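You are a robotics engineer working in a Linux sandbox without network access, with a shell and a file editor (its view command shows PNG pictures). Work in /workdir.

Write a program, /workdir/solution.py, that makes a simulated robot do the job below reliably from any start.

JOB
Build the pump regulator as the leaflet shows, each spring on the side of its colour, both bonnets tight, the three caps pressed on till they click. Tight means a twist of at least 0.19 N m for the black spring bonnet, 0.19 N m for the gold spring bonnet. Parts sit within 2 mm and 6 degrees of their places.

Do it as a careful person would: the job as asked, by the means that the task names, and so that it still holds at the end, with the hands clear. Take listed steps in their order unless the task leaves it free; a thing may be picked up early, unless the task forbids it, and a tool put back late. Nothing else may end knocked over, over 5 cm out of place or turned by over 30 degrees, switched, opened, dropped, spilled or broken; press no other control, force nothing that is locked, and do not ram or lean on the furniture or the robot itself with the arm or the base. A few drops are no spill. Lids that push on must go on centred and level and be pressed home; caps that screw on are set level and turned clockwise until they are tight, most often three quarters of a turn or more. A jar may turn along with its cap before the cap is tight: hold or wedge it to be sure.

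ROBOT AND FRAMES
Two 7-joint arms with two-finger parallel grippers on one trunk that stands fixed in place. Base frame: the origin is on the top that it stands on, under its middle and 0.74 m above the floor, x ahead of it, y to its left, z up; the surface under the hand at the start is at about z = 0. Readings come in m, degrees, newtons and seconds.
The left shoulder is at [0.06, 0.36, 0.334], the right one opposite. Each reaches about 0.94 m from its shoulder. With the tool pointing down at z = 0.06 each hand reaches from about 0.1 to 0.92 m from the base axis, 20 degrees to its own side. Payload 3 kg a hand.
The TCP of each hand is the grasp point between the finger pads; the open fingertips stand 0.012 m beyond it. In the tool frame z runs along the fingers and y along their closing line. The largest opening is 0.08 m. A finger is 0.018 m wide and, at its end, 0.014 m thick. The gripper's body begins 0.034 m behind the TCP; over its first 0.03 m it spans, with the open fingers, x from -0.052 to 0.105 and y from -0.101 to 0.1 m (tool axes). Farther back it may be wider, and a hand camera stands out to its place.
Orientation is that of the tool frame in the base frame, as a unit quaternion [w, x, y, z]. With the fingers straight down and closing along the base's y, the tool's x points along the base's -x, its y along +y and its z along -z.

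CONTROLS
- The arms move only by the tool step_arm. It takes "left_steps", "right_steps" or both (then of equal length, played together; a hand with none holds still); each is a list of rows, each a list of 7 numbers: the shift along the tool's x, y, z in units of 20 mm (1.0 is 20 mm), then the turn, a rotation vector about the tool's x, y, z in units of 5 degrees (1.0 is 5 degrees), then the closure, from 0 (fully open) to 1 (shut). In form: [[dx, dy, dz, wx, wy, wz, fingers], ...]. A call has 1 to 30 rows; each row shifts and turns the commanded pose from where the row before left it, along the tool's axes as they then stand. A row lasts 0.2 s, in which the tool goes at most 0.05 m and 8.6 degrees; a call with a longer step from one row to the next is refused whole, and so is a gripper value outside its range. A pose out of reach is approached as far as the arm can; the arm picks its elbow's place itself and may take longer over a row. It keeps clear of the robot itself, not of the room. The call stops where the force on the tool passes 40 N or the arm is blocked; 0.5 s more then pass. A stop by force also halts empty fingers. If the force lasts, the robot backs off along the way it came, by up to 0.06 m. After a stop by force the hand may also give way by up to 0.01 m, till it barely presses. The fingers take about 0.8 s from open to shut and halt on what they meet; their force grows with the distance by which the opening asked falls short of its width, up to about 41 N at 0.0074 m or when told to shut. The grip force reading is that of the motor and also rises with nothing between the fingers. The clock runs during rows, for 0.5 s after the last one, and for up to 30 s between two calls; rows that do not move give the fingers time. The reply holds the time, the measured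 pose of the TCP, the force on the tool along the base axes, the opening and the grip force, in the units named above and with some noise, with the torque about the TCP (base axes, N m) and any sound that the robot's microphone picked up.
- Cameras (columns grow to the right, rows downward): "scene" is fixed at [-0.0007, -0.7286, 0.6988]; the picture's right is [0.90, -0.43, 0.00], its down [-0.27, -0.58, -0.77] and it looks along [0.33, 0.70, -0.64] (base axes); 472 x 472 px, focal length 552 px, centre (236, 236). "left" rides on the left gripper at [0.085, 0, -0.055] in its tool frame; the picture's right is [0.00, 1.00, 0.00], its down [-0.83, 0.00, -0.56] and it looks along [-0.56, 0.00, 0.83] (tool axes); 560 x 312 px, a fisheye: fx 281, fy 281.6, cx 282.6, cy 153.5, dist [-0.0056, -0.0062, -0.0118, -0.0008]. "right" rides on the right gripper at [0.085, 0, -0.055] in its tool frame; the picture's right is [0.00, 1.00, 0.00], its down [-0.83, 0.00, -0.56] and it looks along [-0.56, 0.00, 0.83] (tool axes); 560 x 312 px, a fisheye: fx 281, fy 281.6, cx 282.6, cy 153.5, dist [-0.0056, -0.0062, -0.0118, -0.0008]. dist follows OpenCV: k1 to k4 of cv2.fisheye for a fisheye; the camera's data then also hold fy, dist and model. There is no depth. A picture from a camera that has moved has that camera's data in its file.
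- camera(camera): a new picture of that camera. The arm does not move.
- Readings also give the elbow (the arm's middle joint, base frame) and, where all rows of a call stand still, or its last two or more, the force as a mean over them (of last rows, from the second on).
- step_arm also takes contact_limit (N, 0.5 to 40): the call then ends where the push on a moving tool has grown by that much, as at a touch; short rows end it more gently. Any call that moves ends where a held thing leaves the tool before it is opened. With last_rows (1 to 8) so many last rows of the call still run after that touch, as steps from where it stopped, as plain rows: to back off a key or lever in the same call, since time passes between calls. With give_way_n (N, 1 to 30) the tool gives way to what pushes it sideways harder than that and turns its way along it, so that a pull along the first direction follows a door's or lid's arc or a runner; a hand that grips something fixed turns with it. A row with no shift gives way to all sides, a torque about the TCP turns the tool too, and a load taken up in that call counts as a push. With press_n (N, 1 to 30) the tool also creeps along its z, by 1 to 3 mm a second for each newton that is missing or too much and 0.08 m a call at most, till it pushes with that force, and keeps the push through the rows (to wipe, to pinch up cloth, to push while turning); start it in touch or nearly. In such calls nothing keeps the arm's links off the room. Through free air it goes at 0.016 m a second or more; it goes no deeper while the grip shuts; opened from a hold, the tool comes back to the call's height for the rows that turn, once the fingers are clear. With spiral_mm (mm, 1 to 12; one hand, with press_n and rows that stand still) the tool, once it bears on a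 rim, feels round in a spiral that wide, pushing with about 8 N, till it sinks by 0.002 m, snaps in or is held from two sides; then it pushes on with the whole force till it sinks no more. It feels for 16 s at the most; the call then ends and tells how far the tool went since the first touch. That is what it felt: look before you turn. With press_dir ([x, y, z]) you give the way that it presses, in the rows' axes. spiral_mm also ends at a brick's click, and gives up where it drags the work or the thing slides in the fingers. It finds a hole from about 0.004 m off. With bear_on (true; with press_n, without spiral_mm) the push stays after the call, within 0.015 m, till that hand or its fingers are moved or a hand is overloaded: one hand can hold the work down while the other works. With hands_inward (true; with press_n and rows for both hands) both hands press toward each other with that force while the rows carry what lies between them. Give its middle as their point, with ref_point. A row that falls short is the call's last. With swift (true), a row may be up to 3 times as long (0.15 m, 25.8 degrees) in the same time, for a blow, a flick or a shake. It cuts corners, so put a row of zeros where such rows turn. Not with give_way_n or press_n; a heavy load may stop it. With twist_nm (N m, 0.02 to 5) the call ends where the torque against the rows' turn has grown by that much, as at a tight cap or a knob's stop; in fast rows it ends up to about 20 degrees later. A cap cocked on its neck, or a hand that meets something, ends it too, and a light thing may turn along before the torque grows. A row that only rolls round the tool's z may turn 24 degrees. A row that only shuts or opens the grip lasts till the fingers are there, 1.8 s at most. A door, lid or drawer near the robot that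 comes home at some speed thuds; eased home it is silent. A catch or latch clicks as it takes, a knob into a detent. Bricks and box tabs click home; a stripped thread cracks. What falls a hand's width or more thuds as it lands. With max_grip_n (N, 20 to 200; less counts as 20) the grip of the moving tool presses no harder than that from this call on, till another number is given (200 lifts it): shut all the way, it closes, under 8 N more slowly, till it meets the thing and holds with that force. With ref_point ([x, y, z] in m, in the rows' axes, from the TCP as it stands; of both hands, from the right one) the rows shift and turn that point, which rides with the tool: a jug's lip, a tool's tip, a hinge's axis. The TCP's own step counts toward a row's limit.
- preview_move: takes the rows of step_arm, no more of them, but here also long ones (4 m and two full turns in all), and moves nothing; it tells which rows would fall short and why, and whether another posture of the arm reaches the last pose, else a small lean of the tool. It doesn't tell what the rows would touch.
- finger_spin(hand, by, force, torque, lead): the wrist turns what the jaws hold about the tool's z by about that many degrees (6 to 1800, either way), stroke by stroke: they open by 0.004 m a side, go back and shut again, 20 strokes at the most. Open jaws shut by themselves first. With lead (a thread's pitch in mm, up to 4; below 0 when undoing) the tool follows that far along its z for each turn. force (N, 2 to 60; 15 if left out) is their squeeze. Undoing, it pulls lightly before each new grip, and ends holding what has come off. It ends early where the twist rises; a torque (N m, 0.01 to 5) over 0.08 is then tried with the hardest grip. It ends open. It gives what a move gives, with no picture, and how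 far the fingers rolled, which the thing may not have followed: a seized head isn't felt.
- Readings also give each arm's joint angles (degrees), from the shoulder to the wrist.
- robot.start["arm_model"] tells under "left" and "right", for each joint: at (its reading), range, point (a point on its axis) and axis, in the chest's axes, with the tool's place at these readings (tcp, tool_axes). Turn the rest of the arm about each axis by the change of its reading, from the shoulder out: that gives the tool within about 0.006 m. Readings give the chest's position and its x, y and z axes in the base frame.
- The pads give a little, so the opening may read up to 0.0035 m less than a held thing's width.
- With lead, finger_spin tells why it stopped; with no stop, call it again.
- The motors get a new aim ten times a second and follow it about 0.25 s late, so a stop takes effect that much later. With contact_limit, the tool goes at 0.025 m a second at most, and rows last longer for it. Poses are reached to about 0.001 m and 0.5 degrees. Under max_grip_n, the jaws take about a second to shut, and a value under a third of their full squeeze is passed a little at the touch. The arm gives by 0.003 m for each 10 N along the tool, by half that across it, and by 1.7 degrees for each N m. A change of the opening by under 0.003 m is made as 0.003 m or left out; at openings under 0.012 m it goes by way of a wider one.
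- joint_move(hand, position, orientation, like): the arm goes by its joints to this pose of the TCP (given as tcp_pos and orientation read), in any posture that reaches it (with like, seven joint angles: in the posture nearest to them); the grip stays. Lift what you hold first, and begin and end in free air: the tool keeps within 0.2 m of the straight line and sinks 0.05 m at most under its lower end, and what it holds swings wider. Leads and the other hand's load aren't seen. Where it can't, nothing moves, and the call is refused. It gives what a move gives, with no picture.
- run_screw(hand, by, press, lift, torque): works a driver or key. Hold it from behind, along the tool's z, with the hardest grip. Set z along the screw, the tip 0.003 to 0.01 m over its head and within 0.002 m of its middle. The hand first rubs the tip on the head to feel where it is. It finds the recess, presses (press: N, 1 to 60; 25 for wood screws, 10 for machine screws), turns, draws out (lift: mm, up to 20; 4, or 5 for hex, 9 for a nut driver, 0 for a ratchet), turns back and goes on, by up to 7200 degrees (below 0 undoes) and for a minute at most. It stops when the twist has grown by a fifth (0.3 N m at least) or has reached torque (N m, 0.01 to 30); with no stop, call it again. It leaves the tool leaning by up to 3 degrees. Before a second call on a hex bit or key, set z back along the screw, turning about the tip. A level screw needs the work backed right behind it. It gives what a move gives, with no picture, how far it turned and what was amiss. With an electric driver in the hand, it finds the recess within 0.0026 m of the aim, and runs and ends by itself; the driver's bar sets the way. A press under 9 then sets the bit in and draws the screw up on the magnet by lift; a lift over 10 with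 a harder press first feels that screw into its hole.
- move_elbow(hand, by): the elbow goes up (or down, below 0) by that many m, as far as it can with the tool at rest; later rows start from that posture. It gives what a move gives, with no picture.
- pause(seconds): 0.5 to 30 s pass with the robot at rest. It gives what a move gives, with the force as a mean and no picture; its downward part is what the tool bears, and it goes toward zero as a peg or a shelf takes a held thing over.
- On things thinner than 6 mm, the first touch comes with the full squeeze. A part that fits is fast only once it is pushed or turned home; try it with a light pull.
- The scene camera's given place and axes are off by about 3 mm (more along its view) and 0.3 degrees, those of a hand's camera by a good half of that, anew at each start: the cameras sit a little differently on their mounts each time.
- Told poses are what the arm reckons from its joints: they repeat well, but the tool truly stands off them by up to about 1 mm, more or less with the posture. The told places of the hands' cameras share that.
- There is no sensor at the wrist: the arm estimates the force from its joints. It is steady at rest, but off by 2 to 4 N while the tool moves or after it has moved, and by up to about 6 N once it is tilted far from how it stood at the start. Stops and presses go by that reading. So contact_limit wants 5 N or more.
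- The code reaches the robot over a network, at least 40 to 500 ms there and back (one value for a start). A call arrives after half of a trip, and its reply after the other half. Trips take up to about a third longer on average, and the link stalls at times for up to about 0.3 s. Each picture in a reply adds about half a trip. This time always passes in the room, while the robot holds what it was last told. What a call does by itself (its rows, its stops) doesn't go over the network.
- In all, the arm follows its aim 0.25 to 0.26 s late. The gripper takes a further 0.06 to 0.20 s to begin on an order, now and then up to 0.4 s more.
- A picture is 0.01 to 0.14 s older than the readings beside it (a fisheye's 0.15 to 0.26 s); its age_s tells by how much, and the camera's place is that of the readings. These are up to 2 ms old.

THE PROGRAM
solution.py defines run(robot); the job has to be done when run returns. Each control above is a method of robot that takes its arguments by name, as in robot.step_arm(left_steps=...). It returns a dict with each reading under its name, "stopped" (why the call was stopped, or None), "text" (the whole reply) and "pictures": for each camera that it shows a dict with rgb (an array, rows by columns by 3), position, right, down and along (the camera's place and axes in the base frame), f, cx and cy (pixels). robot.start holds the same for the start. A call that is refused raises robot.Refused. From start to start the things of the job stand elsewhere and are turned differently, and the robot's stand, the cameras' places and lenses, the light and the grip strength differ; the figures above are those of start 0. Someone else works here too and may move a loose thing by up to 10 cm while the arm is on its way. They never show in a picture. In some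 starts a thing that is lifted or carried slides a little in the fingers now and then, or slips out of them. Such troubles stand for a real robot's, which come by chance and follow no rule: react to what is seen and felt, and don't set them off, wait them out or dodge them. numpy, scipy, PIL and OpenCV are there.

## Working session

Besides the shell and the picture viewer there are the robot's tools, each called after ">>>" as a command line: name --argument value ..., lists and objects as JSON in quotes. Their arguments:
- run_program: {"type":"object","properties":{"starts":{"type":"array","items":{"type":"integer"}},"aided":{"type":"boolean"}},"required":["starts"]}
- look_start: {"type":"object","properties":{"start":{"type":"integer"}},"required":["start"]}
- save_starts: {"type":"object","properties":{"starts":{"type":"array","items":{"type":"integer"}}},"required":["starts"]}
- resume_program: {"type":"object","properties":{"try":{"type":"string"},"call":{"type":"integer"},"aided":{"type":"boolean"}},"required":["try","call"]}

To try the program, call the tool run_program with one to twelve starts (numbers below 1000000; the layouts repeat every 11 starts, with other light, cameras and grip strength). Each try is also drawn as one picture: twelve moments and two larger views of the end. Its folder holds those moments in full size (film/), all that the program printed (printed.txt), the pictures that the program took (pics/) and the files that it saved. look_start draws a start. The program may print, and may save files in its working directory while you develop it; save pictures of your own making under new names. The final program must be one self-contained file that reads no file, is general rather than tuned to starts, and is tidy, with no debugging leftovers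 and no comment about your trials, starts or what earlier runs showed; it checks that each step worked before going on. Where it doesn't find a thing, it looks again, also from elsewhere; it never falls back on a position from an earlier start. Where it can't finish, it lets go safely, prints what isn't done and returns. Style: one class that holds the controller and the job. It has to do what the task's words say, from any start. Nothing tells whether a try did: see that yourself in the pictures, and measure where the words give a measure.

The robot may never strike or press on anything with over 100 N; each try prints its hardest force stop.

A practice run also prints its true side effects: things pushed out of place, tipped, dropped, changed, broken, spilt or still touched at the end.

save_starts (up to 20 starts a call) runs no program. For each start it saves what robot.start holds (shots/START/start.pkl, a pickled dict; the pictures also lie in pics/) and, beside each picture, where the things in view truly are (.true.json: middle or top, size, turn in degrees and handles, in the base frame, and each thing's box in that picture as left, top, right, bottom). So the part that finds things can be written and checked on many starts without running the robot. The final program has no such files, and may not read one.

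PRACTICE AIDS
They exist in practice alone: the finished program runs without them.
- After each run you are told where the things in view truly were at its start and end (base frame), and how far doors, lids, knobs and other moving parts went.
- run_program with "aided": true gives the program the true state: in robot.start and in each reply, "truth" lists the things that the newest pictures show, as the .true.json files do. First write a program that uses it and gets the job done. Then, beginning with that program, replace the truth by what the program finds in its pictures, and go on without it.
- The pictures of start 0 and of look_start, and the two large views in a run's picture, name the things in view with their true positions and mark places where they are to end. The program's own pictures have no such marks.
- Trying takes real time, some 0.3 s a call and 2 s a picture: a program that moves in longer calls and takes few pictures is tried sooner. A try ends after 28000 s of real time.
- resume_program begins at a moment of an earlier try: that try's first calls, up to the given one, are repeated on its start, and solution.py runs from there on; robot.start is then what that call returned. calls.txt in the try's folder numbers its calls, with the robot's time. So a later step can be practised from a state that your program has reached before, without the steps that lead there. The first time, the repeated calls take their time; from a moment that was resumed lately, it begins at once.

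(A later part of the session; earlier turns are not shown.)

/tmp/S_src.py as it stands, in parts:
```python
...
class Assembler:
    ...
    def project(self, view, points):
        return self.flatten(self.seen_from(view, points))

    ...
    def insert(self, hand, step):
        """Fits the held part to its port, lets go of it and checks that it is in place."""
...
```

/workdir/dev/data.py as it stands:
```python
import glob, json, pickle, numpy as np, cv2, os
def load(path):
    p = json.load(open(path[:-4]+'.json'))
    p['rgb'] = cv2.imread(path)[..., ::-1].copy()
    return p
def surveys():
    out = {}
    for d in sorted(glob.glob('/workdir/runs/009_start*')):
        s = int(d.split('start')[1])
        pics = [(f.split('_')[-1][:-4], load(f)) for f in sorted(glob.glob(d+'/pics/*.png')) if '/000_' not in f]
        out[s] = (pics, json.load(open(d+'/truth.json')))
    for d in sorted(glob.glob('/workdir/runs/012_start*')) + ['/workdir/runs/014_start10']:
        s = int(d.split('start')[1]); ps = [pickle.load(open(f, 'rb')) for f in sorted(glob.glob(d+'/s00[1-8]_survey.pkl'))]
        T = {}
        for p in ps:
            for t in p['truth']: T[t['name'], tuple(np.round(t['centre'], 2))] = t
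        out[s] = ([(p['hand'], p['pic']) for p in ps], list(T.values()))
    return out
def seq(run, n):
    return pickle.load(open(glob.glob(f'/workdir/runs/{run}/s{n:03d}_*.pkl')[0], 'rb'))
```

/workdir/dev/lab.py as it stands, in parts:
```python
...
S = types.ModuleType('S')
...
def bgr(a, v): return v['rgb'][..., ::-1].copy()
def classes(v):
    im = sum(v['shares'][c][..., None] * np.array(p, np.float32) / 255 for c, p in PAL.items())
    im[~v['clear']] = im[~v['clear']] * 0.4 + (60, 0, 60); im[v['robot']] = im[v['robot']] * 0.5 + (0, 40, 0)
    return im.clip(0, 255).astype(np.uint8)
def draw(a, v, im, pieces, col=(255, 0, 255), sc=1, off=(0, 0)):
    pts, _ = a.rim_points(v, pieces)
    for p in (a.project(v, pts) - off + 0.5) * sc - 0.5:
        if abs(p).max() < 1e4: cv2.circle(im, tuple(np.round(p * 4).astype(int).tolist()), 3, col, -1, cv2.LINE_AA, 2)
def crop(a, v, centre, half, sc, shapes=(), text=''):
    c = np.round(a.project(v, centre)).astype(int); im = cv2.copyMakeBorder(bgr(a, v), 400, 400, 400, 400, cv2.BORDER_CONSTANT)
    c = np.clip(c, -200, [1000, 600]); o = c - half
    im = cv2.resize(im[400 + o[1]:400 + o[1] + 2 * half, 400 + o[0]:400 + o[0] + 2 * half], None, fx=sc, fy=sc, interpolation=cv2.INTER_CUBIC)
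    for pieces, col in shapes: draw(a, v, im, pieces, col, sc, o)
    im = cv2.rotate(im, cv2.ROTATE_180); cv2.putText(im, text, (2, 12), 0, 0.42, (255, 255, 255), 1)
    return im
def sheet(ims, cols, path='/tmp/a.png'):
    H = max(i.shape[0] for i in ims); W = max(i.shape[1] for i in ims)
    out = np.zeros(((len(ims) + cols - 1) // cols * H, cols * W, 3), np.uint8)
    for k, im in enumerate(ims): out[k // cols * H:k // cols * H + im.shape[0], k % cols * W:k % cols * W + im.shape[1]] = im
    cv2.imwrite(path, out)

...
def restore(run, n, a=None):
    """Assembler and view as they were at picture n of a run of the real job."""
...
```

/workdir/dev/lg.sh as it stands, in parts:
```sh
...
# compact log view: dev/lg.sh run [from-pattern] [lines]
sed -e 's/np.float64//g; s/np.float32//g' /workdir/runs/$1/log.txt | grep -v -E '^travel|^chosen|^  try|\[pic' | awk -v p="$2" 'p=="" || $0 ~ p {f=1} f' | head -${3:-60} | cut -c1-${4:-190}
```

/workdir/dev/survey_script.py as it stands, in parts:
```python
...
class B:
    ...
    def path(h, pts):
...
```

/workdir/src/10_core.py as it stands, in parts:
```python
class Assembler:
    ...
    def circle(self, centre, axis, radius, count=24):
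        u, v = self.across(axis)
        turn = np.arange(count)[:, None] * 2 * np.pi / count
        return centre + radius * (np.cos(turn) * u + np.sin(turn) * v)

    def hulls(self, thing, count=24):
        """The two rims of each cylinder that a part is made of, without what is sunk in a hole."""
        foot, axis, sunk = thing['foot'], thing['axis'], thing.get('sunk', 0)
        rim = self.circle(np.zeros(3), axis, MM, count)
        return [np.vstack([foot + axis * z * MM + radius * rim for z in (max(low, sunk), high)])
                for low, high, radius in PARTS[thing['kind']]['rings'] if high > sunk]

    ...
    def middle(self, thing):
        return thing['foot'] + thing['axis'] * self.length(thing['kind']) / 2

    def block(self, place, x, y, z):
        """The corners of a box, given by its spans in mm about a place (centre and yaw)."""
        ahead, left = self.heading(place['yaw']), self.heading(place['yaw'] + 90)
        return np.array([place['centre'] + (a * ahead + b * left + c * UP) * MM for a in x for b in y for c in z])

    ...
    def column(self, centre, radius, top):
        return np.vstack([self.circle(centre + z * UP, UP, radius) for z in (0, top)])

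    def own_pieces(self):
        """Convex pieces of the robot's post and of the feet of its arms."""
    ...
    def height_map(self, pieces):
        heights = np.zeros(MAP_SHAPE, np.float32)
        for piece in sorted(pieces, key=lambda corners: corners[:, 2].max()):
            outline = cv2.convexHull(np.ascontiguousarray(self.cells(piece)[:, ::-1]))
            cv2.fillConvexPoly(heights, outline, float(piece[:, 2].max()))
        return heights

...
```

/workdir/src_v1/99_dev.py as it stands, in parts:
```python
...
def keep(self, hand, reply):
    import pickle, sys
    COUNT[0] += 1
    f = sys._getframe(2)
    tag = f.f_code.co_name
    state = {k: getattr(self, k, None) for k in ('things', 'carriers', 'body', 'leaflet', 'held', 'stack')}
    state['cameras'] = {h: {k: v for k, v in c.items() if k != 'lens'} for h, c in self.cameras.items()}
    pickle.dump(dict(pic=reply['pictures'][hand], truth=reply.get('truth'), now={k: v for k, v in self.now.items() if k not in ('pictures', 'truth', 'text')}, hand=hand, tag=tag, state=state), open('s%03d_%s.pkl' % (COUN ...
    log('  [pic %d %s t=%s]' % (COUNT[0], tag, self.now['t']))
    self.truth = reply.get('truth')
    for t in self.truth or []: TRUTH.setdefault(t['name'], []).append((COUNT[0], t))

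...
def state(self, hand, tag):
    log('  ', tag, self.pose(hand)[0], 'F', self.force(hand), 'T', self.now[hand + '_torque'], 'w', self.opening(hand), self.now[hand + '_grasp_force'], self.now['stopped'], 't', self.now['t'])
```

```bash
cd /workdir && python3 - <<'E'
import re
s=open('src/99_dev.py').read()
s=s.replace("""    state['cameras'] =""","""    state['things'] = [dict(t, step=tuple(t['step'])) if 'step' in t else t for t in state['things']]
    state['cameras'] =""")
open('src/99_dev.py','w').write(s)
E
sed -e 's/np.float64//g; s/np.float32//g' runs/025_start44/log.txt | awk '/=====/{f=1} f' | head -90 | cut -c1-220; grep -c . runs/025_start44/log.txt; grep UPSET runs/025_start44/log.txt | sort | uniq -c
```

```text
===== damping jet 0 163.6
  try 14.9 left [ 0.0896 -0.0111  0.024 ] [350 -33   0] 0.029 ((0.004), (0.0), 25)
chosen after 0
travel left [ 0.0896 -0.0111  0.084 ] [-10. -33.   0.] top 0.161 miss 0.0009 None [55.2, 10.6, 20.3, 149.7, 40.5, 42.8, 30.0]
  [pic 25 view_from_above t=199.4]
   confirm damping jet fit 0.77 seen 0.39 edges 0.05 [0.5 1.4 0. ]
         truth damping jet upright [ 0.0861 -0.009   0.009 ] err [-0.9  1.   0. ] tilt 0 age 3
UPSET the part is not as it seemed
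look round [ 0.0857 -0.0104  0.009 ]
  try 11.4 left [0.0627 0.0089 0.14  ] [-40 -15   0] 0.08 ((0.004), (0.018), 16)
chosen after 0
travel left [0.0627 0.0089 0.14  ] [-40. -15.   0.] top 0.172 miss 0.001 None [87.7, -6.2, -1.4, 157.8, 16.6, 39.9, 32.3]
  [pic 26 look_round t=205.0]
  try 3.8 left [ 0.1257 -0.0797  0.14  ] [120   0   0] 0.08 ((0.016), (0.012), 26)
   preview 16 left hand would fall short: row 4, 5, 6, 7, 8, 9, 10, 11, 12, 13, 14, 15, 16 (row 4: the arm would meet the robot's body; short by
  try 4.5 left [ 0.1007 -0.0364  0.14  ] [120   0   0] 0.08 ((0.011), (0.015), 17)
   preview 16 left hand would fall short: row 4, 5, 6, 7, 8, 9, 10, 11, 12, 13, 14, 15, 16 (row 4: the arm would meet the robot's body; short by
  try 4.9 left [ 0.1469 -0.0618  0.14  ] [140   0   0] 0.08 ((0.016), (0.003), 23)
   preview 15 left hand would fall short: row 4, 5, 6, 7, 8, 9, 10, 11, 12, 13, 14, 15 (row 4: the arm would meet the robot's body; short by 0.0
  try 5.4 left [ 0.0995 -0.0892  0.14  ] [100   0   0] 0.08 ((0.016), (0.021), 27)
   preview 18 left hand would fall short: row 4, 5, 6, 7, 8, 9, 10, 11, 12, 13, 14, 15, 16, 17, 18 (row 4: the arm would meet the robot's body; 
  try 5.5 left [ 0.1257 -0.0797  0.14  ] [120 -15   0] 0.08 ((0.011), (0.0), 18)
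   preview 16 left hand would fall short: row 4, 5, 6, 7, 8, 9, 10, 11, 12, 13, 14, 15, 16 (row 4: the arm would meet the robot's body; short by
  try 5.6 left [ 0.1257 -0.0797  0.17  ] [120   0   0] 0.08 ((0.016), (0.012), 26)
   preview 16 left hand would fall short: row 4, 5, 6, 7, 8, 9, 10, 11, 12, 13, 14, 15, 16 (row 4: the arm would meet the robot's body; short by
travel left [0.44 0.44 0.36] [-0.  0.  0.] top 0.36 miss 0.0014 None [35.6, -39.5, -40.8, 142.4, -25.9, 71.5, 10.6]
swing left [-77.8, -13.8, -1.3, 126.8, -0.4, 67.0, -33.9] None 218.3
swing right [-11.6, -29.5, -0.2, 143.6, -0.1, 66.0, -11.6] None 221.1
  try 5.8 right [ 0.1007 -0.0364  0.14  ] [120   0   0] 0.08 ((0.011), (0.0), 5)
chosen after 6
travel right [ 0.1007 -0.0364  0.14  ] [120.   0.   0.] top 0.36 miss 0.0028 None [54.5, -16.1, 34.1, 168.9, 20.0, 26.3, -50.6]
  [pic 27 look_round t=229.1]
  try 3.9 right [0.1257 0.0589 0.14  ] [240   0   0] 0.08 ((0.016), (0.012), 22)
chosen after 0
travel right [0.1257 0.0589 0.14  ] [-120.    0.    0.] top 0.158 miss 0.0004 None [60.7, 0.4, 20.3, 152.0, -0.1, 27.5, -159.3]
  [pic 28 look_round t=235.7]
   holes pressure spool []
   holes flow spool []
   blob brass [ 0.0877 -0.0104  0.    ] 0.7 [('damping jet', 'upright', 694, (0.9), (0.64), 0.53)]
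         truth pressure spool upright [ 0.359  -0.2508  0.0325] err [ 1.   0.2 -0.5] tilt 0 age 0
         truth jet cap upright [0.3048 0.1333 0.0115] err [ 0.8  1.3 -0.5] tilt 0 age 0
         truth red tamper cap upright [0.2839 0.0829 0.009 ] err [0.9 0.9 0. ] tilt 0 age 0
         truth red regulator spring upright [ 0.4084 -0.1164  0.018 ] err [ 1.4 -0.4  0. ] tilt 0 age 0
         truth green tamper cap upright [ 0.2576 -0.0731  0.009 ] err [ 0.6 -0.1  0. ] tilt 0 age 0
         truth green regulator spring upright [0.3459 0.2619 0.018 ] err [0.9 0.9 0. ] tilt 0 age 0
         truth gold spring bonnet lying [0.2068 0.0218 0.0194] err [-1.2  0.8  0.4] tilt 89 age 0
         truth spring seat upright [ 0.0673 -0.1146  0.0075] err [-0.7 -0.6 -0.5] tilt 0 age 0
         truth spring seat upright [ 0.3849 -0.4335  0.0075] err [ 0.9 -0.5 -0.5] tilt 0 age 0
         truth black spring bonnet lying [ 0.2815 -0.2661  0.0174] err [ 0.5 -1.1 -0.6] tilt 89 age 0
         truth spring guide upright [ 0.3807 -0.0087  0.0105] err [ 0.7  0.3 -0.5] tilt 0 age 0
         truth flow spool upright [0.1241 0.1917 0.0265] err [ 0.1  0.7 -0.5] tilt 0 age 0
         truth damping jet upright [ 0.0875 -0.0108  0.009 ] err [ 0.5 -0.8  0. ] tilt 0 age 0
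  try 15.0 right [ 0.0915 -0.0115  0.024 ] [350 -33   0] 0.029 ((0.004), (0.0), 17)
chosen after 0
travel right [ 0.0915 -0.0115  0.084 ] [-10. -33.   0.] top 0.161 miss 0.0012 None [101.6, 6.0, -24.6, 156.8, 64.6, 39.8, 28.2]
  [pic 29 view_from_above t=249.5]
   confirm damping jet fit 0.9 seen 0.64 edges 0.03 [-0.8  2.6  0. ]
         truth damping jet upright [ 0.0868 -0.0082  0.009 ] err [-0.2  1.8  0. ] tilt 0 age 1
UPSET the part is not as it seemed
look round [ 0.0875 -0.0108  0.009 ]
  try 11.8 right [0.0645 0.0085 0.14  ] [-40 -15   0] 0.08 ((0.004), (0.018), 9)
chosen after 0
travel right [0.0645 0.0085 0.14  ] [-40. -15.   0.] top 0.172 miss 0.0008 None [99.5, -8.6, -8.6, 165.4, 39.0, 16.4, 94.3]
  [pic 30 look_round t=254.4]
travel right [ 0.44 -0.44  0.36] [-0.  0.  0.] top 0.36 miss 0.002 None [46.1, -46.4, -47.9, 141.3, -33.5, 76.5, 17.6]
swing right [-78.2, -13.7, -0.9, 126.6, -0.2, 67.2, -34.2] None 266.4
swing left [-11.8, -29.4, 0.0, 143.7, -0.2, 65.9, -11.4] None 269.3
  try 4.3 left [ 0.1275 -0.0801  0.14  ] [120   0   0] 0.08 ((0.016), (0.012), 26)
chosen after 0
travel left [ 0.1275 -0.0801  0.14  ] [120.   0.   0.] top 0.36 miss 0.0028 None [56.6, 3.2, 24.6, 148.4, -3.2, 28.6, -156.2]
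  [pic 31 look_round t=282.0]
travel left [0.44 0.44 0.36] [-0.  0.  0.] top 0.36 miss 0.0014 None [-10.2, -29.4, -1.4, 143.8, -0.5, 65.5, -11.4]
swing left [-78.6, -13.7, -0.5, 126.6, -0.1, 67.3, -34.2] None 296.4
swing right [-11.7, -29.5, 0.0, 143.8, -0.4, 65.6, -11.7] None 299.5
  try 4.3 right [0.1275 0.0585 0.14  ] [240   0   0] 0.08 ((0.016), (0.009), 22)
chosen after 0
travel right [0.1275 0.0585 0.14  ] [-120.    0.    0.] top 0.359 miss 0.0046 None [59.4, 0.0, 21.5, 151.8, -0.1, 28.0, -159.0]
  [pic 32 look_round t=311.6]
   holes pressure spool []
   holes flow spool []
   blob brass [ 0.0875 -0.0108  0.    ] 0.7 [('damping jet', 'upright', 583, (0.87), (0.61), 0.46)]
         truth pressure spool upright [ 0.359  -0.2508  0.0325] err [ 1.   0.2 -0.5] tilt 0 age 0
         truth jet cap upright [0.3048 0.1333 0.0115] err [ 0.8  1.3 -0.5] tilt 0 age 0
         truth red tamper cap upright [0.2839 0.0829 0.009 ] err [0.9 0.9 0. ] tilt 0 age 0
         truth red regulator spring upright [ 0.4084 -0.1164  0.018 ] err [ 1.4 -0.4  0. ] tilt 0 age 0
         truth green tamper cap upright [ 0.2576 -0.0731  0.009 ] err [ 0.6 -0.1  0. ] tilt 0 age 0
         truth green regulator spring upright [0.3459 0.2619 0.018 ] err [0.9 0.9 0. ] tilt 0 age 0
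         truth gold spring bonnet lying [0.2068 0.0218 0.0194] err [-1.2  0.8  0.4] tilt 89 age 0
         truth spring seat upright [ 0.0673 -0.1146  0.0075] err [-0.7 -0.6 -0.5] tilt 0 age 0
         truth spring seat upright [ 0.3849 -0.4335  0.0075] err [ 0.9 -0.5 -0.5] tilt 0 age 0
927
     20 UPSET the part is not as it seemed
```

```bash
cd /workdir && cat dev/lab.py
```

```text
import sys, os, glob, pickle, types, time, numpy as np, cv2
sys.path.insert(0, '/workdir/dev')
from data import *
from scipy.spatial.transform import Rotation
cwd = os.getcwd(); os.chdir('/tmp')
S = types.ModuleType('S')
_src = ''.join(open(f).read() for f in sorted(glob.glob('/workdir/src/[0-9]*.py')))
open('/tmp/S_src.py', 'w').write(_src)
exec(compile(_src, '/tmp/S_src.py', 'exec'), S.__dict__)
os.chdir(cwd)
MM, UP = S.MM, S.UP
class Fake:
    def __init__(s, n=0): s.start = pickle.load(open(f'/workdir/shots/{n % 11}/start.pkl', 'rb'))
def fresh(n=0): return S.Assembler(Fake(n))
def tool_of(pic):
    C = np.array([pic['right'], pic['down'], pic['along']]).T
    a = np.radians(34.1); M = np.array([[0, 1, 0], [-np.cos(a), 0, -np.sin(a)], [-np.sin(a), 0, np.cos(a)]]).T
    R = Rotation.from_matrix(C @ M.T).as_matrix()
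    return np.array(pic['position']) - R @ [0.085, 0, -0.055], R
def mkview(a, hand, pic, now=None):
    if now is None:
        at, R = tool_of(pic); q = Rotation.from_matrix(R).as_quat()
        now = dict(a.now); now[hand + '_tcp_pos'] = at; now[hand + '_orientation'] = [q[3], *q[:3]]; now[hand + '_grip_width'] = 0.08
        other = 'left' if hand == 'right' else 'right'
        now[hand + '_joint angles'] = np.degrees(a.inverse(hand, at[None], R[None])[0][0])
        now[other + '_joint angles'] = np.degrees(a.inverse(other, np.array([[0.25, S.SIDE[other] * 0.76, 0.38]]), a.frame(np.array([0.0])))[0][0])
    a.now = now
    return a.view(hand, pic)
def sview(a, run, n):
    p = seq(run, n); v = mkview(a, p['hand'], p['pic'], p['now']); v['truth'] = p['truth']; v['tag'] = p['tag']; v['now'] = p['now']
    return v
PAL = dict(grey=(200, 200, 200), brass=(40, 120, 200), yellow=(0, 255, 255), red=(0, 0, 255), green=(0, 200, 0), blue=(255, 80, 0))
def bgr(a, v): return v['rgb'][..., ::-1].copy()
def classes(v):
    im = sum(v['shares'][c][..., None] * np.array(p, np.float32) / 255 for c, p in PAL.items())
    im[~v['clear']] = im[~v['clear']] * 0.4 + (60, 0, 60); im[v['robot']] = im[v['robot']] * 0.5 + (0, 40, 0)
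    return im.clip(0, 255).astype(np.uint8)
def draw(a, v, im, pieces, col=(255, 0, 255), sc=1, off=(0, 0)):
    pts, _ = a.rim_points(v, pieces)
    for p in (a.project(v, pts) - off + 0.5) * sc - 0.5:
        if abs(p).max() < 1e4: cv2.circle(im, tuple(np.round(p * 4).astype(int).tolist()), 3, col, -1, cv2.LINE_AA, 2)
def crop(a, v, centre, half, sc, shapes=(), text=''):
    c = np.round(a.project(v, centre)).astype(int); im = cv2.copyMakeBorder(bgr(a, v), 400, 400, 400, 400, cv2.BORDER_CONSTANT)
    c = np.clip(c, -200, [1000, 600]); o = c - half
    im = cv2.resize(im[400 + o[1]:400 + o[1] + 2 * half, 400 + o[0]:400 + o[0] + 2 * half], None, fx=sc, fy=sc, interpolation=cv2.INTER_CUBIC)
    for pieces, col in shapes: draw(a, v, im, pieces, col, sc, o)
    im = cv2.rotate(im, cv2.ROTATE_180); cv2.putText(im, text, (2, 12), 0, 0.42, (255, 255, 255), 1)
    return im
def sheet(ims, cols, path='/tmp/a.png'):
    H = max(i.shape[0] for i in ims); W = max(i.shape[1] for i in ims)
    out = np.zeros(((len(ims) + cols - 1) // cols * H, cols * W, 3), np.uint8)
    for k, im in enumerate(ims): out[k // cols * H:k // cols * H + im.shape[0], k % cols * W:k % cols * W + im.shape[1]] = im
    cv2.imwrite(path, out)

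def run18(s):
    a = fresh(s); vs = []; T = {}
    for n in range(1, 29):
        try: v = sview(a, f'018_start{s}', n)
        except Exception: break
        v['n'] = (n - 1) % 14; vs.append(v)
        for t in v['truth']: T[t['name'], tuple(np.round(t['centre'], 2))] = t
    y = [t for t in T.values() if t['name'] == 'right spool carrier'][0]['centre'][1] - 0.24
    return a, vs, list(T.values()), np.array([0.32, round(y, 2), 0])

def restore(run, n, a=None):
    """Assembler and view as they were at picture n of a run of the real job."""
    p = seq(run, n); s = int(run.split('start')[1])
    if a is None: a = fresh(s)
    st = p['state']
    for h in st['cameras']:
        a.cameras[h] = {**({'lens': a.cameras[h]['lens']} if 'lens' in a.cameras[h] else {}), **st['cameras'][h]}
    for k in ('things', 'carriers', 'body', 'leaflet', 'held'): setattr(a, k, st[k])
    a.active = p['hand']
    v = mkview(a, p['hand'], p['pic'], p['now']); v['truth'] = p['truth']; v['tag'] = p['tag']; v['n'] = n
    return a, v
def tags(run): return [(int(os.path.basename(f)[1:4]), os.path.basename(f)[5:-4]) for f in sorted(glob.glob(f'/workdir/runs/{run}/s*.pkl'))]
```

```bash
cd /workdir && cat > /tmp/t.py <<'E'
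import sys; sys.path.insert(0,'/workdir/dev')
from lab import *
ims=[]
for n in (25,29):
    a,v=restore('025_start44',n)
    th=[t for t in a.things if t['kind']=='damping jet'][0]
    im=bgr(a,v); draw(a,v,im,a.hulls(th)); ims.append(im); ims.append(classes(v))
    print(a.project(v,a.middle(th)))
sheet(ims,2)
E
python3 /tmp/t.py
```

```text
[400.4559 255.885 ]
[404.3563 259.6384]
```

View /tmp/a.png

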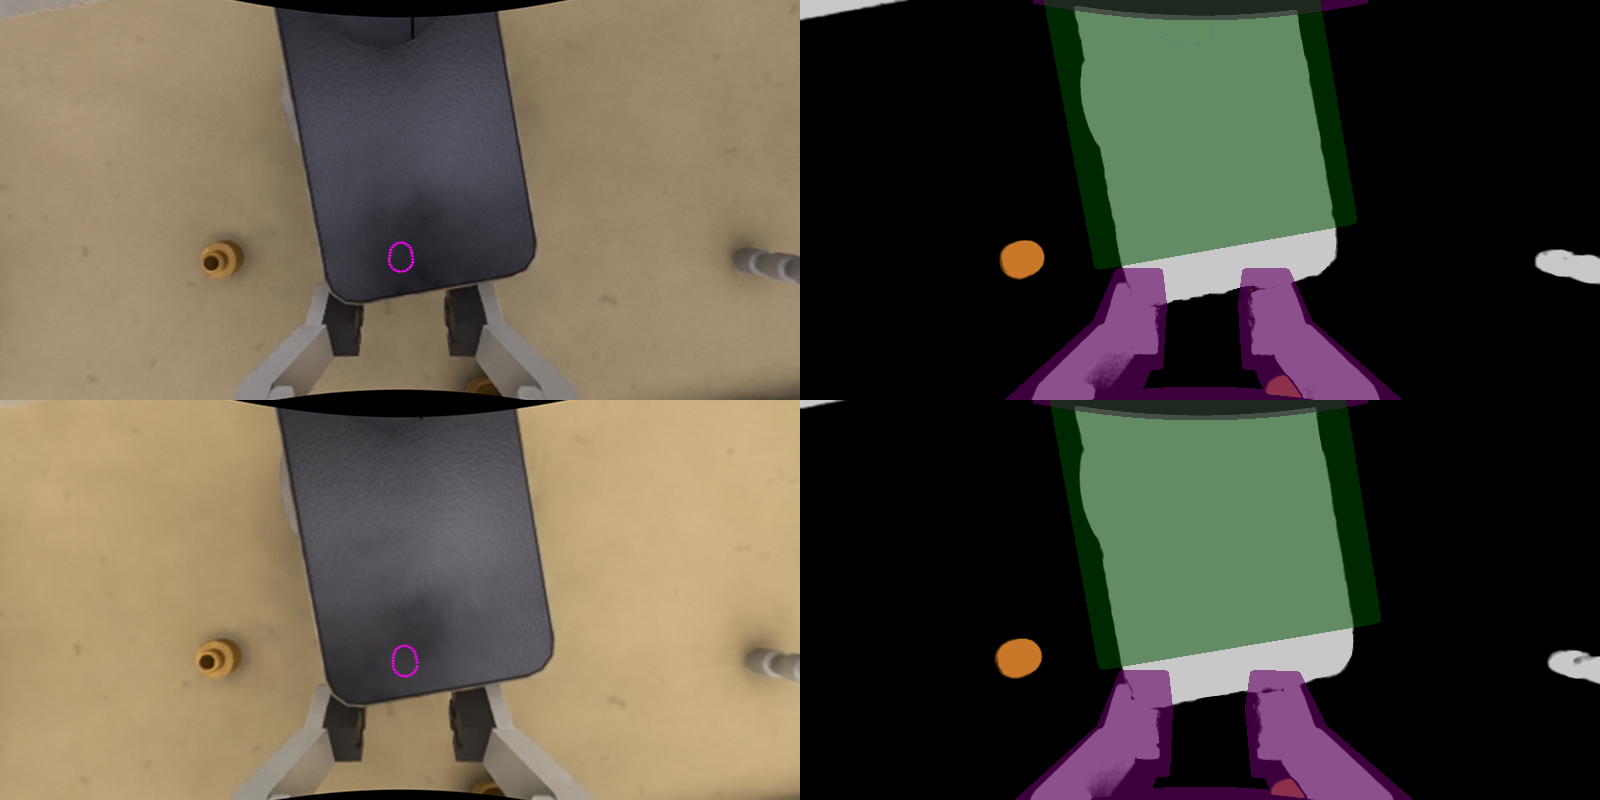

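```bash
cd /workdir && cat > /tmp/t.py <<'E'
import sys; sys.path.insert(0,'/workdir/dev')
from lab import *
ims=[]
for n in (26,27,28,30,31,32):
    a,v=restore('025_start44',n)
    im=bgr(a,v)
    P=a.own_pieces()
    for p in P[:3]: draw(a,v,im,[p])
    for c in P[0]:
        cv2.circle(im,tuple(np.round(a.project(v,c)).astype(int).tolist()),4,(0,255,0),1)
    ims.append(im)
    print(n, v['at']+v['tool']@v['place'])
sheet(ims,2)
E
python3 /tmp/t.py
```

```text
26 [0.0117 0.0534 0.2138]
27 [ 0.1434 -0.1117  0.1943]
28 [0.1681 0.1321 0.1959]
30 [0.0138 0.051  0.2162]
31 [ 0.1681 -0.1522  0.1964]
32 [0.171  0.1332 0.2003]
```

View /tmp/a.png

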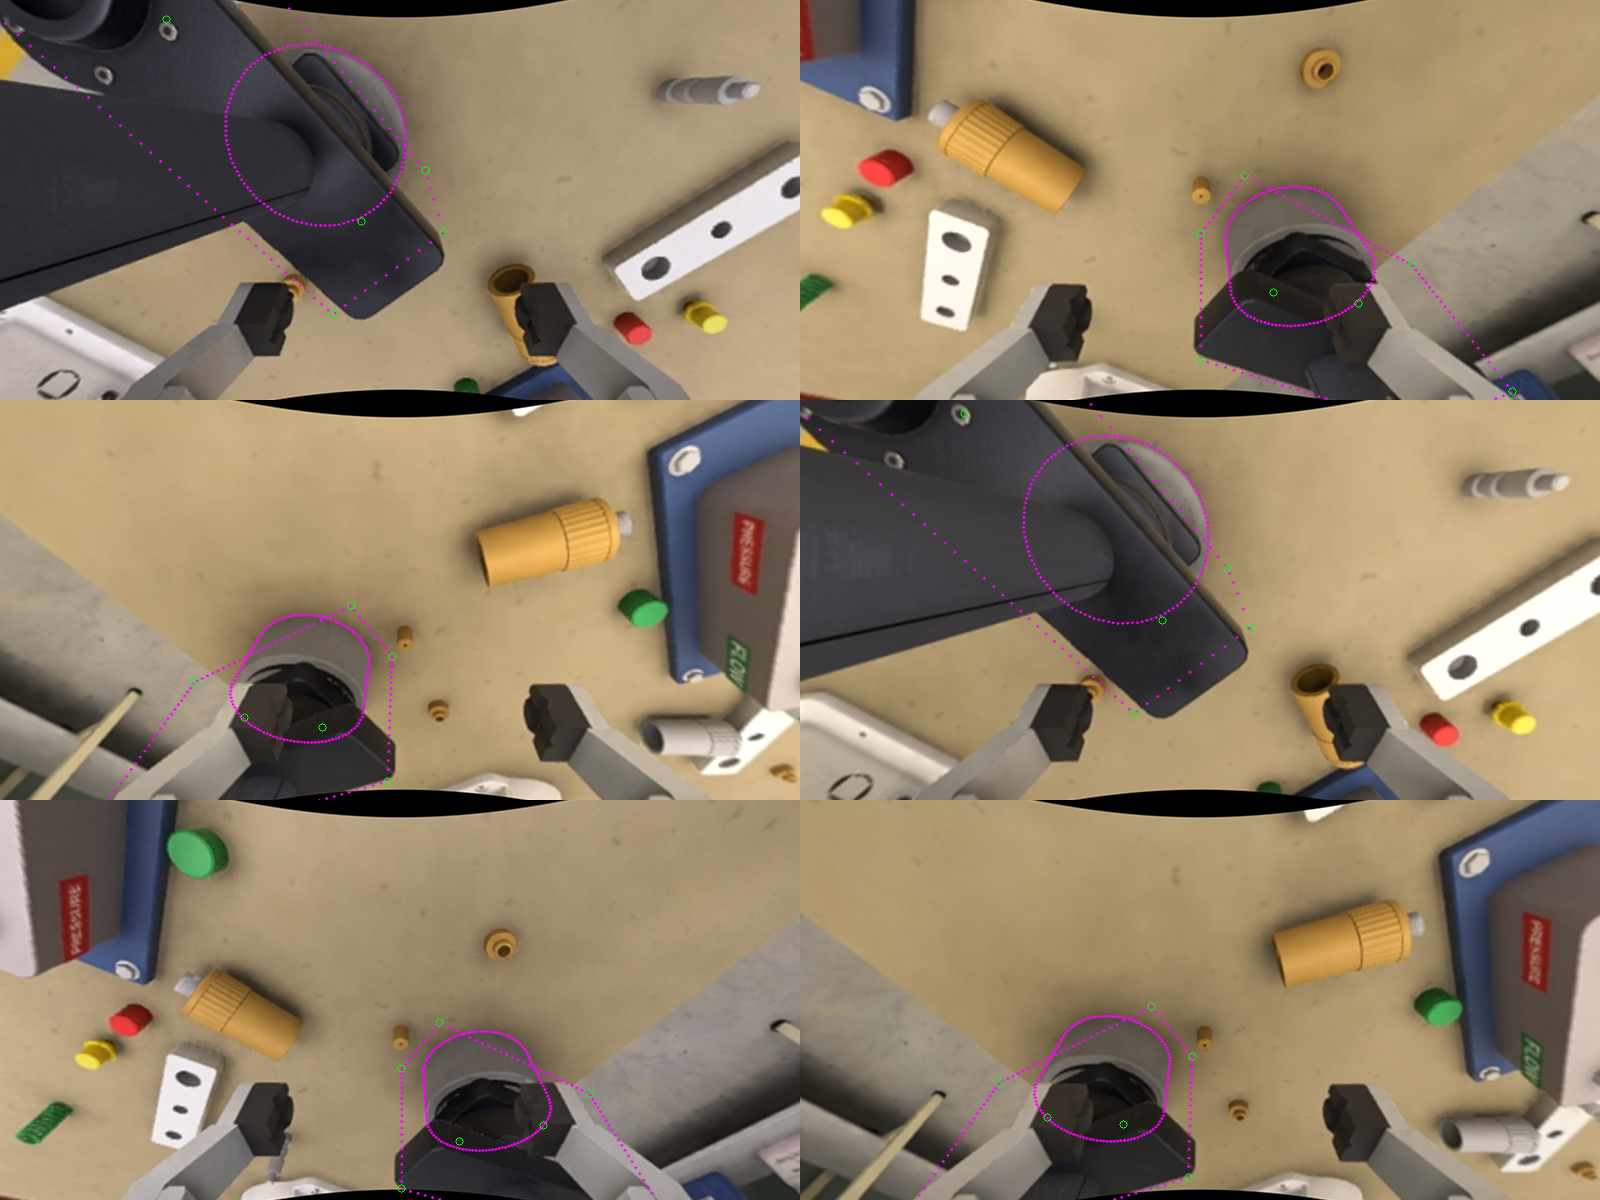

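```bash
cd /workdir && cat > /tmp/t.py <<'E'
import sys; sys.path.insert(0,'/workdir/dev')
from lab import *
def ray(a,v,px):
    cam=a.cameras[v['hand']]
    d=np.append((np.array(px)-S.VIEW_SIZE/2)/S.VIEW_FOCUS,1)
    f=lambda loc: ((loc@v['axes'].T+v['place'])@cam['turn'].T+cam['offset'])@v['tool'].T+v['at']
    o=f(np.zeros(3)); return o,f(d)-o
obs={25:dict(front=[(355,302),(510,274)],l=[(281,30),(326,270)],r=[(500,20),(534,235)]),
     29:dict(front=[(355,305),(530,275)],l=[(282,30),(325,270)],r=[(515,20),(552,230)]),
     26:dict(front=[(375,315),(435,273)],l=[(250,228),(342,310)],r=[(310,108),(438,243)])}
for z in (0.09,0.095,0.1,0.106,0.11):
    print(z)
    for n,o in obs.items():
        a,v=restore('025_start44',n)
        out=[]
        for k,pts in o.items():
            for p in pts:
                c,d=ray(a,v,p); q=c+d*(z-c[2])/d[2]
                out.append((k,round(q[0 if k=='front' else 1]*1000,1)))
        print('  ',n,[(k,float(x)) for k,x in out])
ims=[]
for n in (27,28,31,32):
    a,v=restore('025_start44',n)
    ims.append(crop(a,v,np.array([0.05,0,0.08]),90,4,[([a.block(S.ORIGIN,(0,72),(-28,28),(106,))],(255,0,255)),([a.block(S.ORIGIN,(0,72),(-28,28),(85,))],(0,255,0))]))
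sheet(ims,2)
E
python3 /tmp/t.py
```

```text
0.09
   25 [('front', 80.2), ('front', 80.1), ('l', -30.4), ('l', -30.4), ('r', 34.4), ('r', 33.7)]
   29 [('front', 80.0), ('front', 80.0), ('l', -31.8), ('l', -31.9), ('r', 33.2), ('r', 34.0)]
   26 [('front', 85.5), ('front', 85.5), ('l', -39.1), ('l', -38.8), ('r', 21.4), ('r', 23.5)]
0.095
   25 [('front', 78.5), ('front', 78.4), ('l', -28.9), ('l', -28.9), ('r', 32.3), ('r', 31.7)]
   29 [('front', 78.2), ('front', 78.3), ('l', -30.4), ('l', -30.4), ('r', 30.8), ('r', 31.6)]
   26 [('front', 82.5), ('front', 82.6), ('l', -35.5), ('l', -35.2), ('r', 22.6), ('r', 24.7)]
0.1
   25 [('front', 76.9), ('front', 76.7), ('l', -27.5), ('l', -27.4), ('r', 30.2), ('r', 29.6)]
   29 [('front', 76.5), ('front', 76.5), ('l', -28.9), ('l', -29.0), ('r', 28.5), ('r', 29.2)]
   26 [('front', 79.6), ('front', 79.6), ('l', -31.9), ('l', -31.5), ('r', 23.9), ('r', 25.8)]
0.106
   25 [('front', 74.9), ('front', 74.7), ('l', -25.7), ('l', -25.7), ('r', 27.7), ('r', 27.1)]
   29 [('front', 74.4), ('front', 74.5), ('l', -27.2), ('l', -27.2), ('r', 25.6), ('r', 26.3)]
   26 [('front', 76.1), ('front', 76.1), ('l', -27.6), ('l', -27.2), ('r', 25.4), ('r', 27.3)]
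0.11
   25 [('front', 73.5), ('front', 73.4), ('l', -24.5), ('l', -24.5), ('r', 26.0), ('r', 25.5)]
   29 [('front', 73.0), ('front', 73.1), ('l', -26.0), ('l', -26.1), ('r', 23.7), ('r', 24.4)]
   26 [('front', 73.7), ('front', 73.8), ('l', -24.7), ('l', -24.3), ('r', 26.4), ('r', 28.2)]
```

View /tmp/a.png

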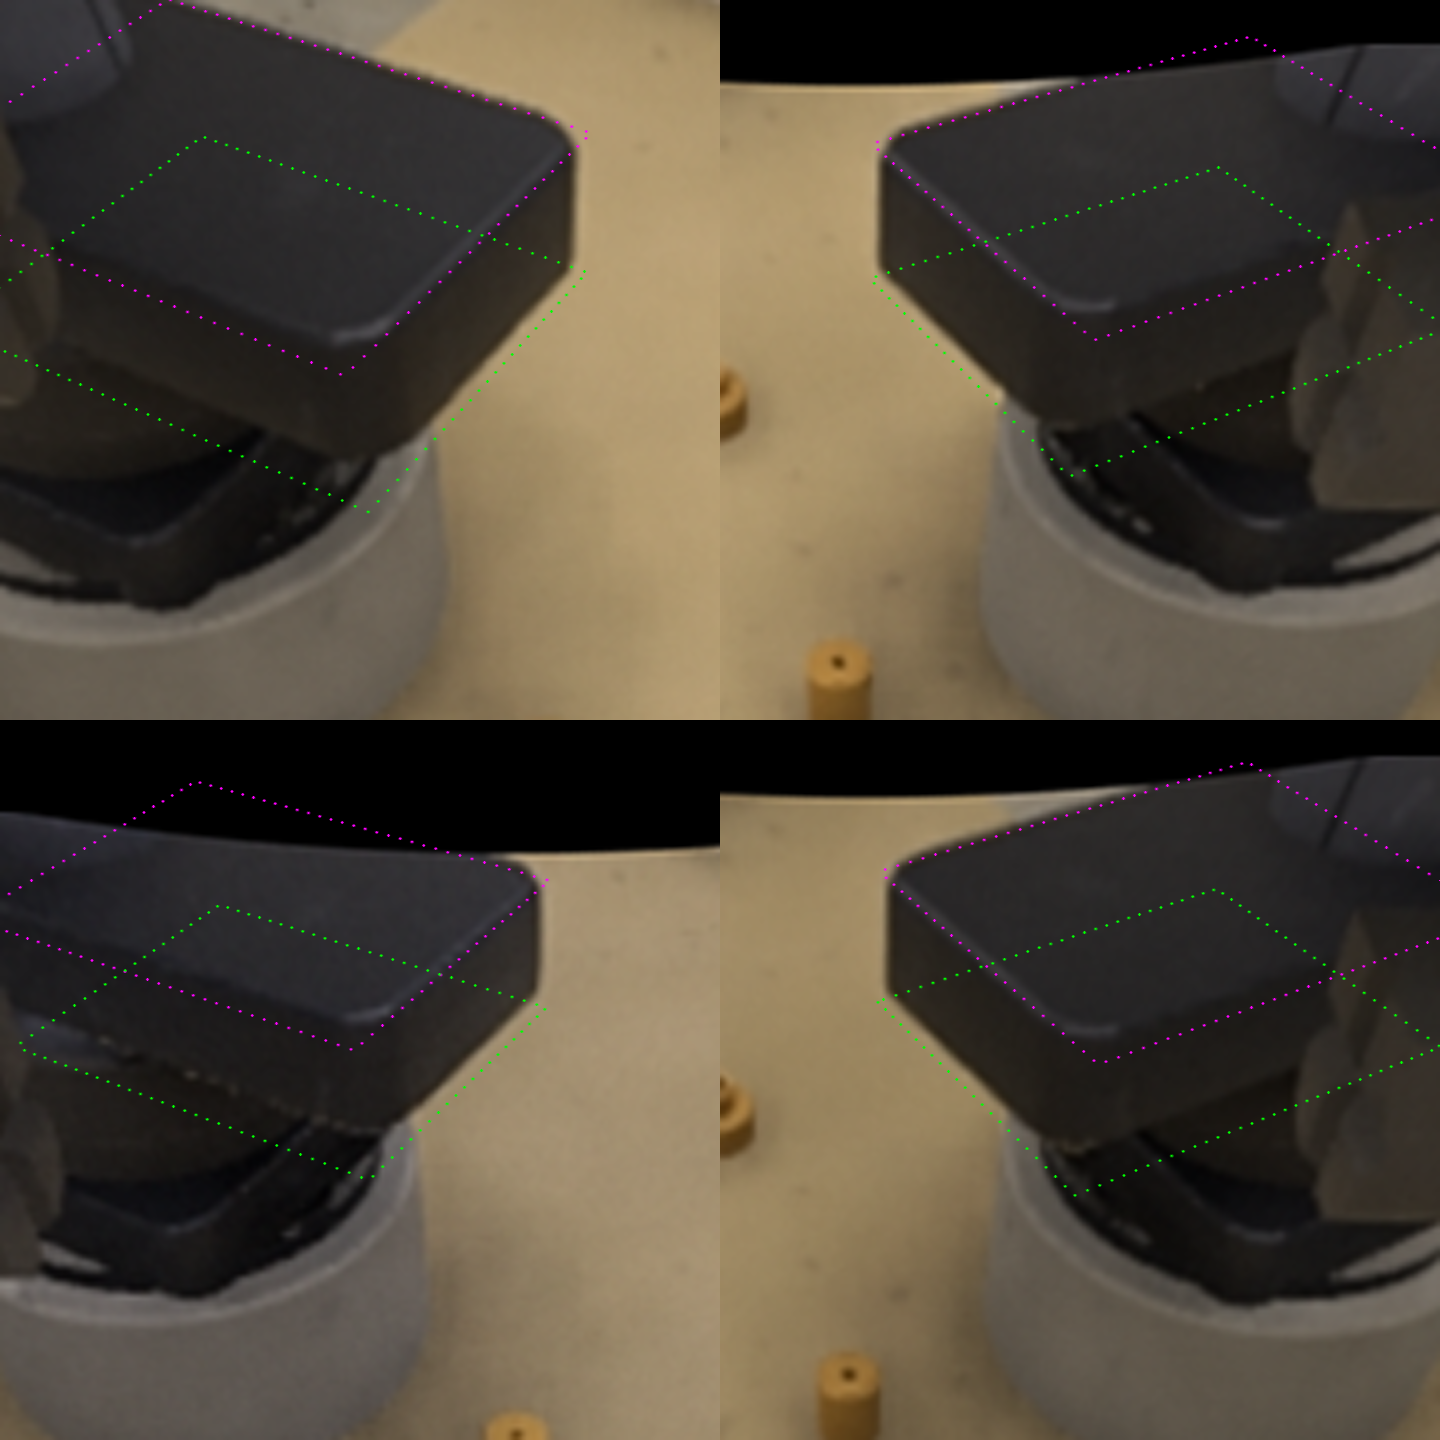

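```bash
cd /workdir && ls runs | tr '\n' ' '; cat > /tmp/t.py <<'E'
import sys; sys.path.insert(0,'/workdir/dev')
from lab import *
ims=[]
for run in ('025_start44','025_start42','025_start43','025_start51','021_start40','020_start39','020_start41','019_start38','024_start3'):
  for n in (5,13):
    try: a,v=restore(run,n)
    except Exception as e: print(run,e); continue
    ims.append(crop(a,v,np.array([0.03,0,0.08]),65,3,[([a.block(S.ORIGIN,(0,73.5),(-26,26),(108,))],(255,0,255)),([a.column(np.zeros(3),0.05,0.0)],(0,255,0))],run))
sheet(ims,4)
E
python3 /tmp/t.py
```

```text
002_start9 003_start9 004_start9 005_start2 006_start10 006_start4 007_start4 008_start11 008_start12 008_start13 009_start14 009_start15 009_start16 009_start17 009_start18 009_start19 009_start20 009_start21 009_start22 009_start23 009_start24 010_start10 011_start10 012_start0 012_start1 012_start2 012_start5 012_start7 013_start10 014_start10 015_start10 016_start10 017_start10 018_start25 018_start26 018_start27 018_start28 018_start29 018_start30 018_start31 018_start32 018_start33 018_start34 018_start35 019_start36 019_start37 020_start38 020_start39 020_start40 020_start41 021_start40 022_start8 023_start8 024_start3 024_start8 025_start42 025_start43 025_start44 025_start51 021_start40 list index out of range
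021_start40 list index out of range
019_start38 list index out of range
019_start38 list index out of range
```

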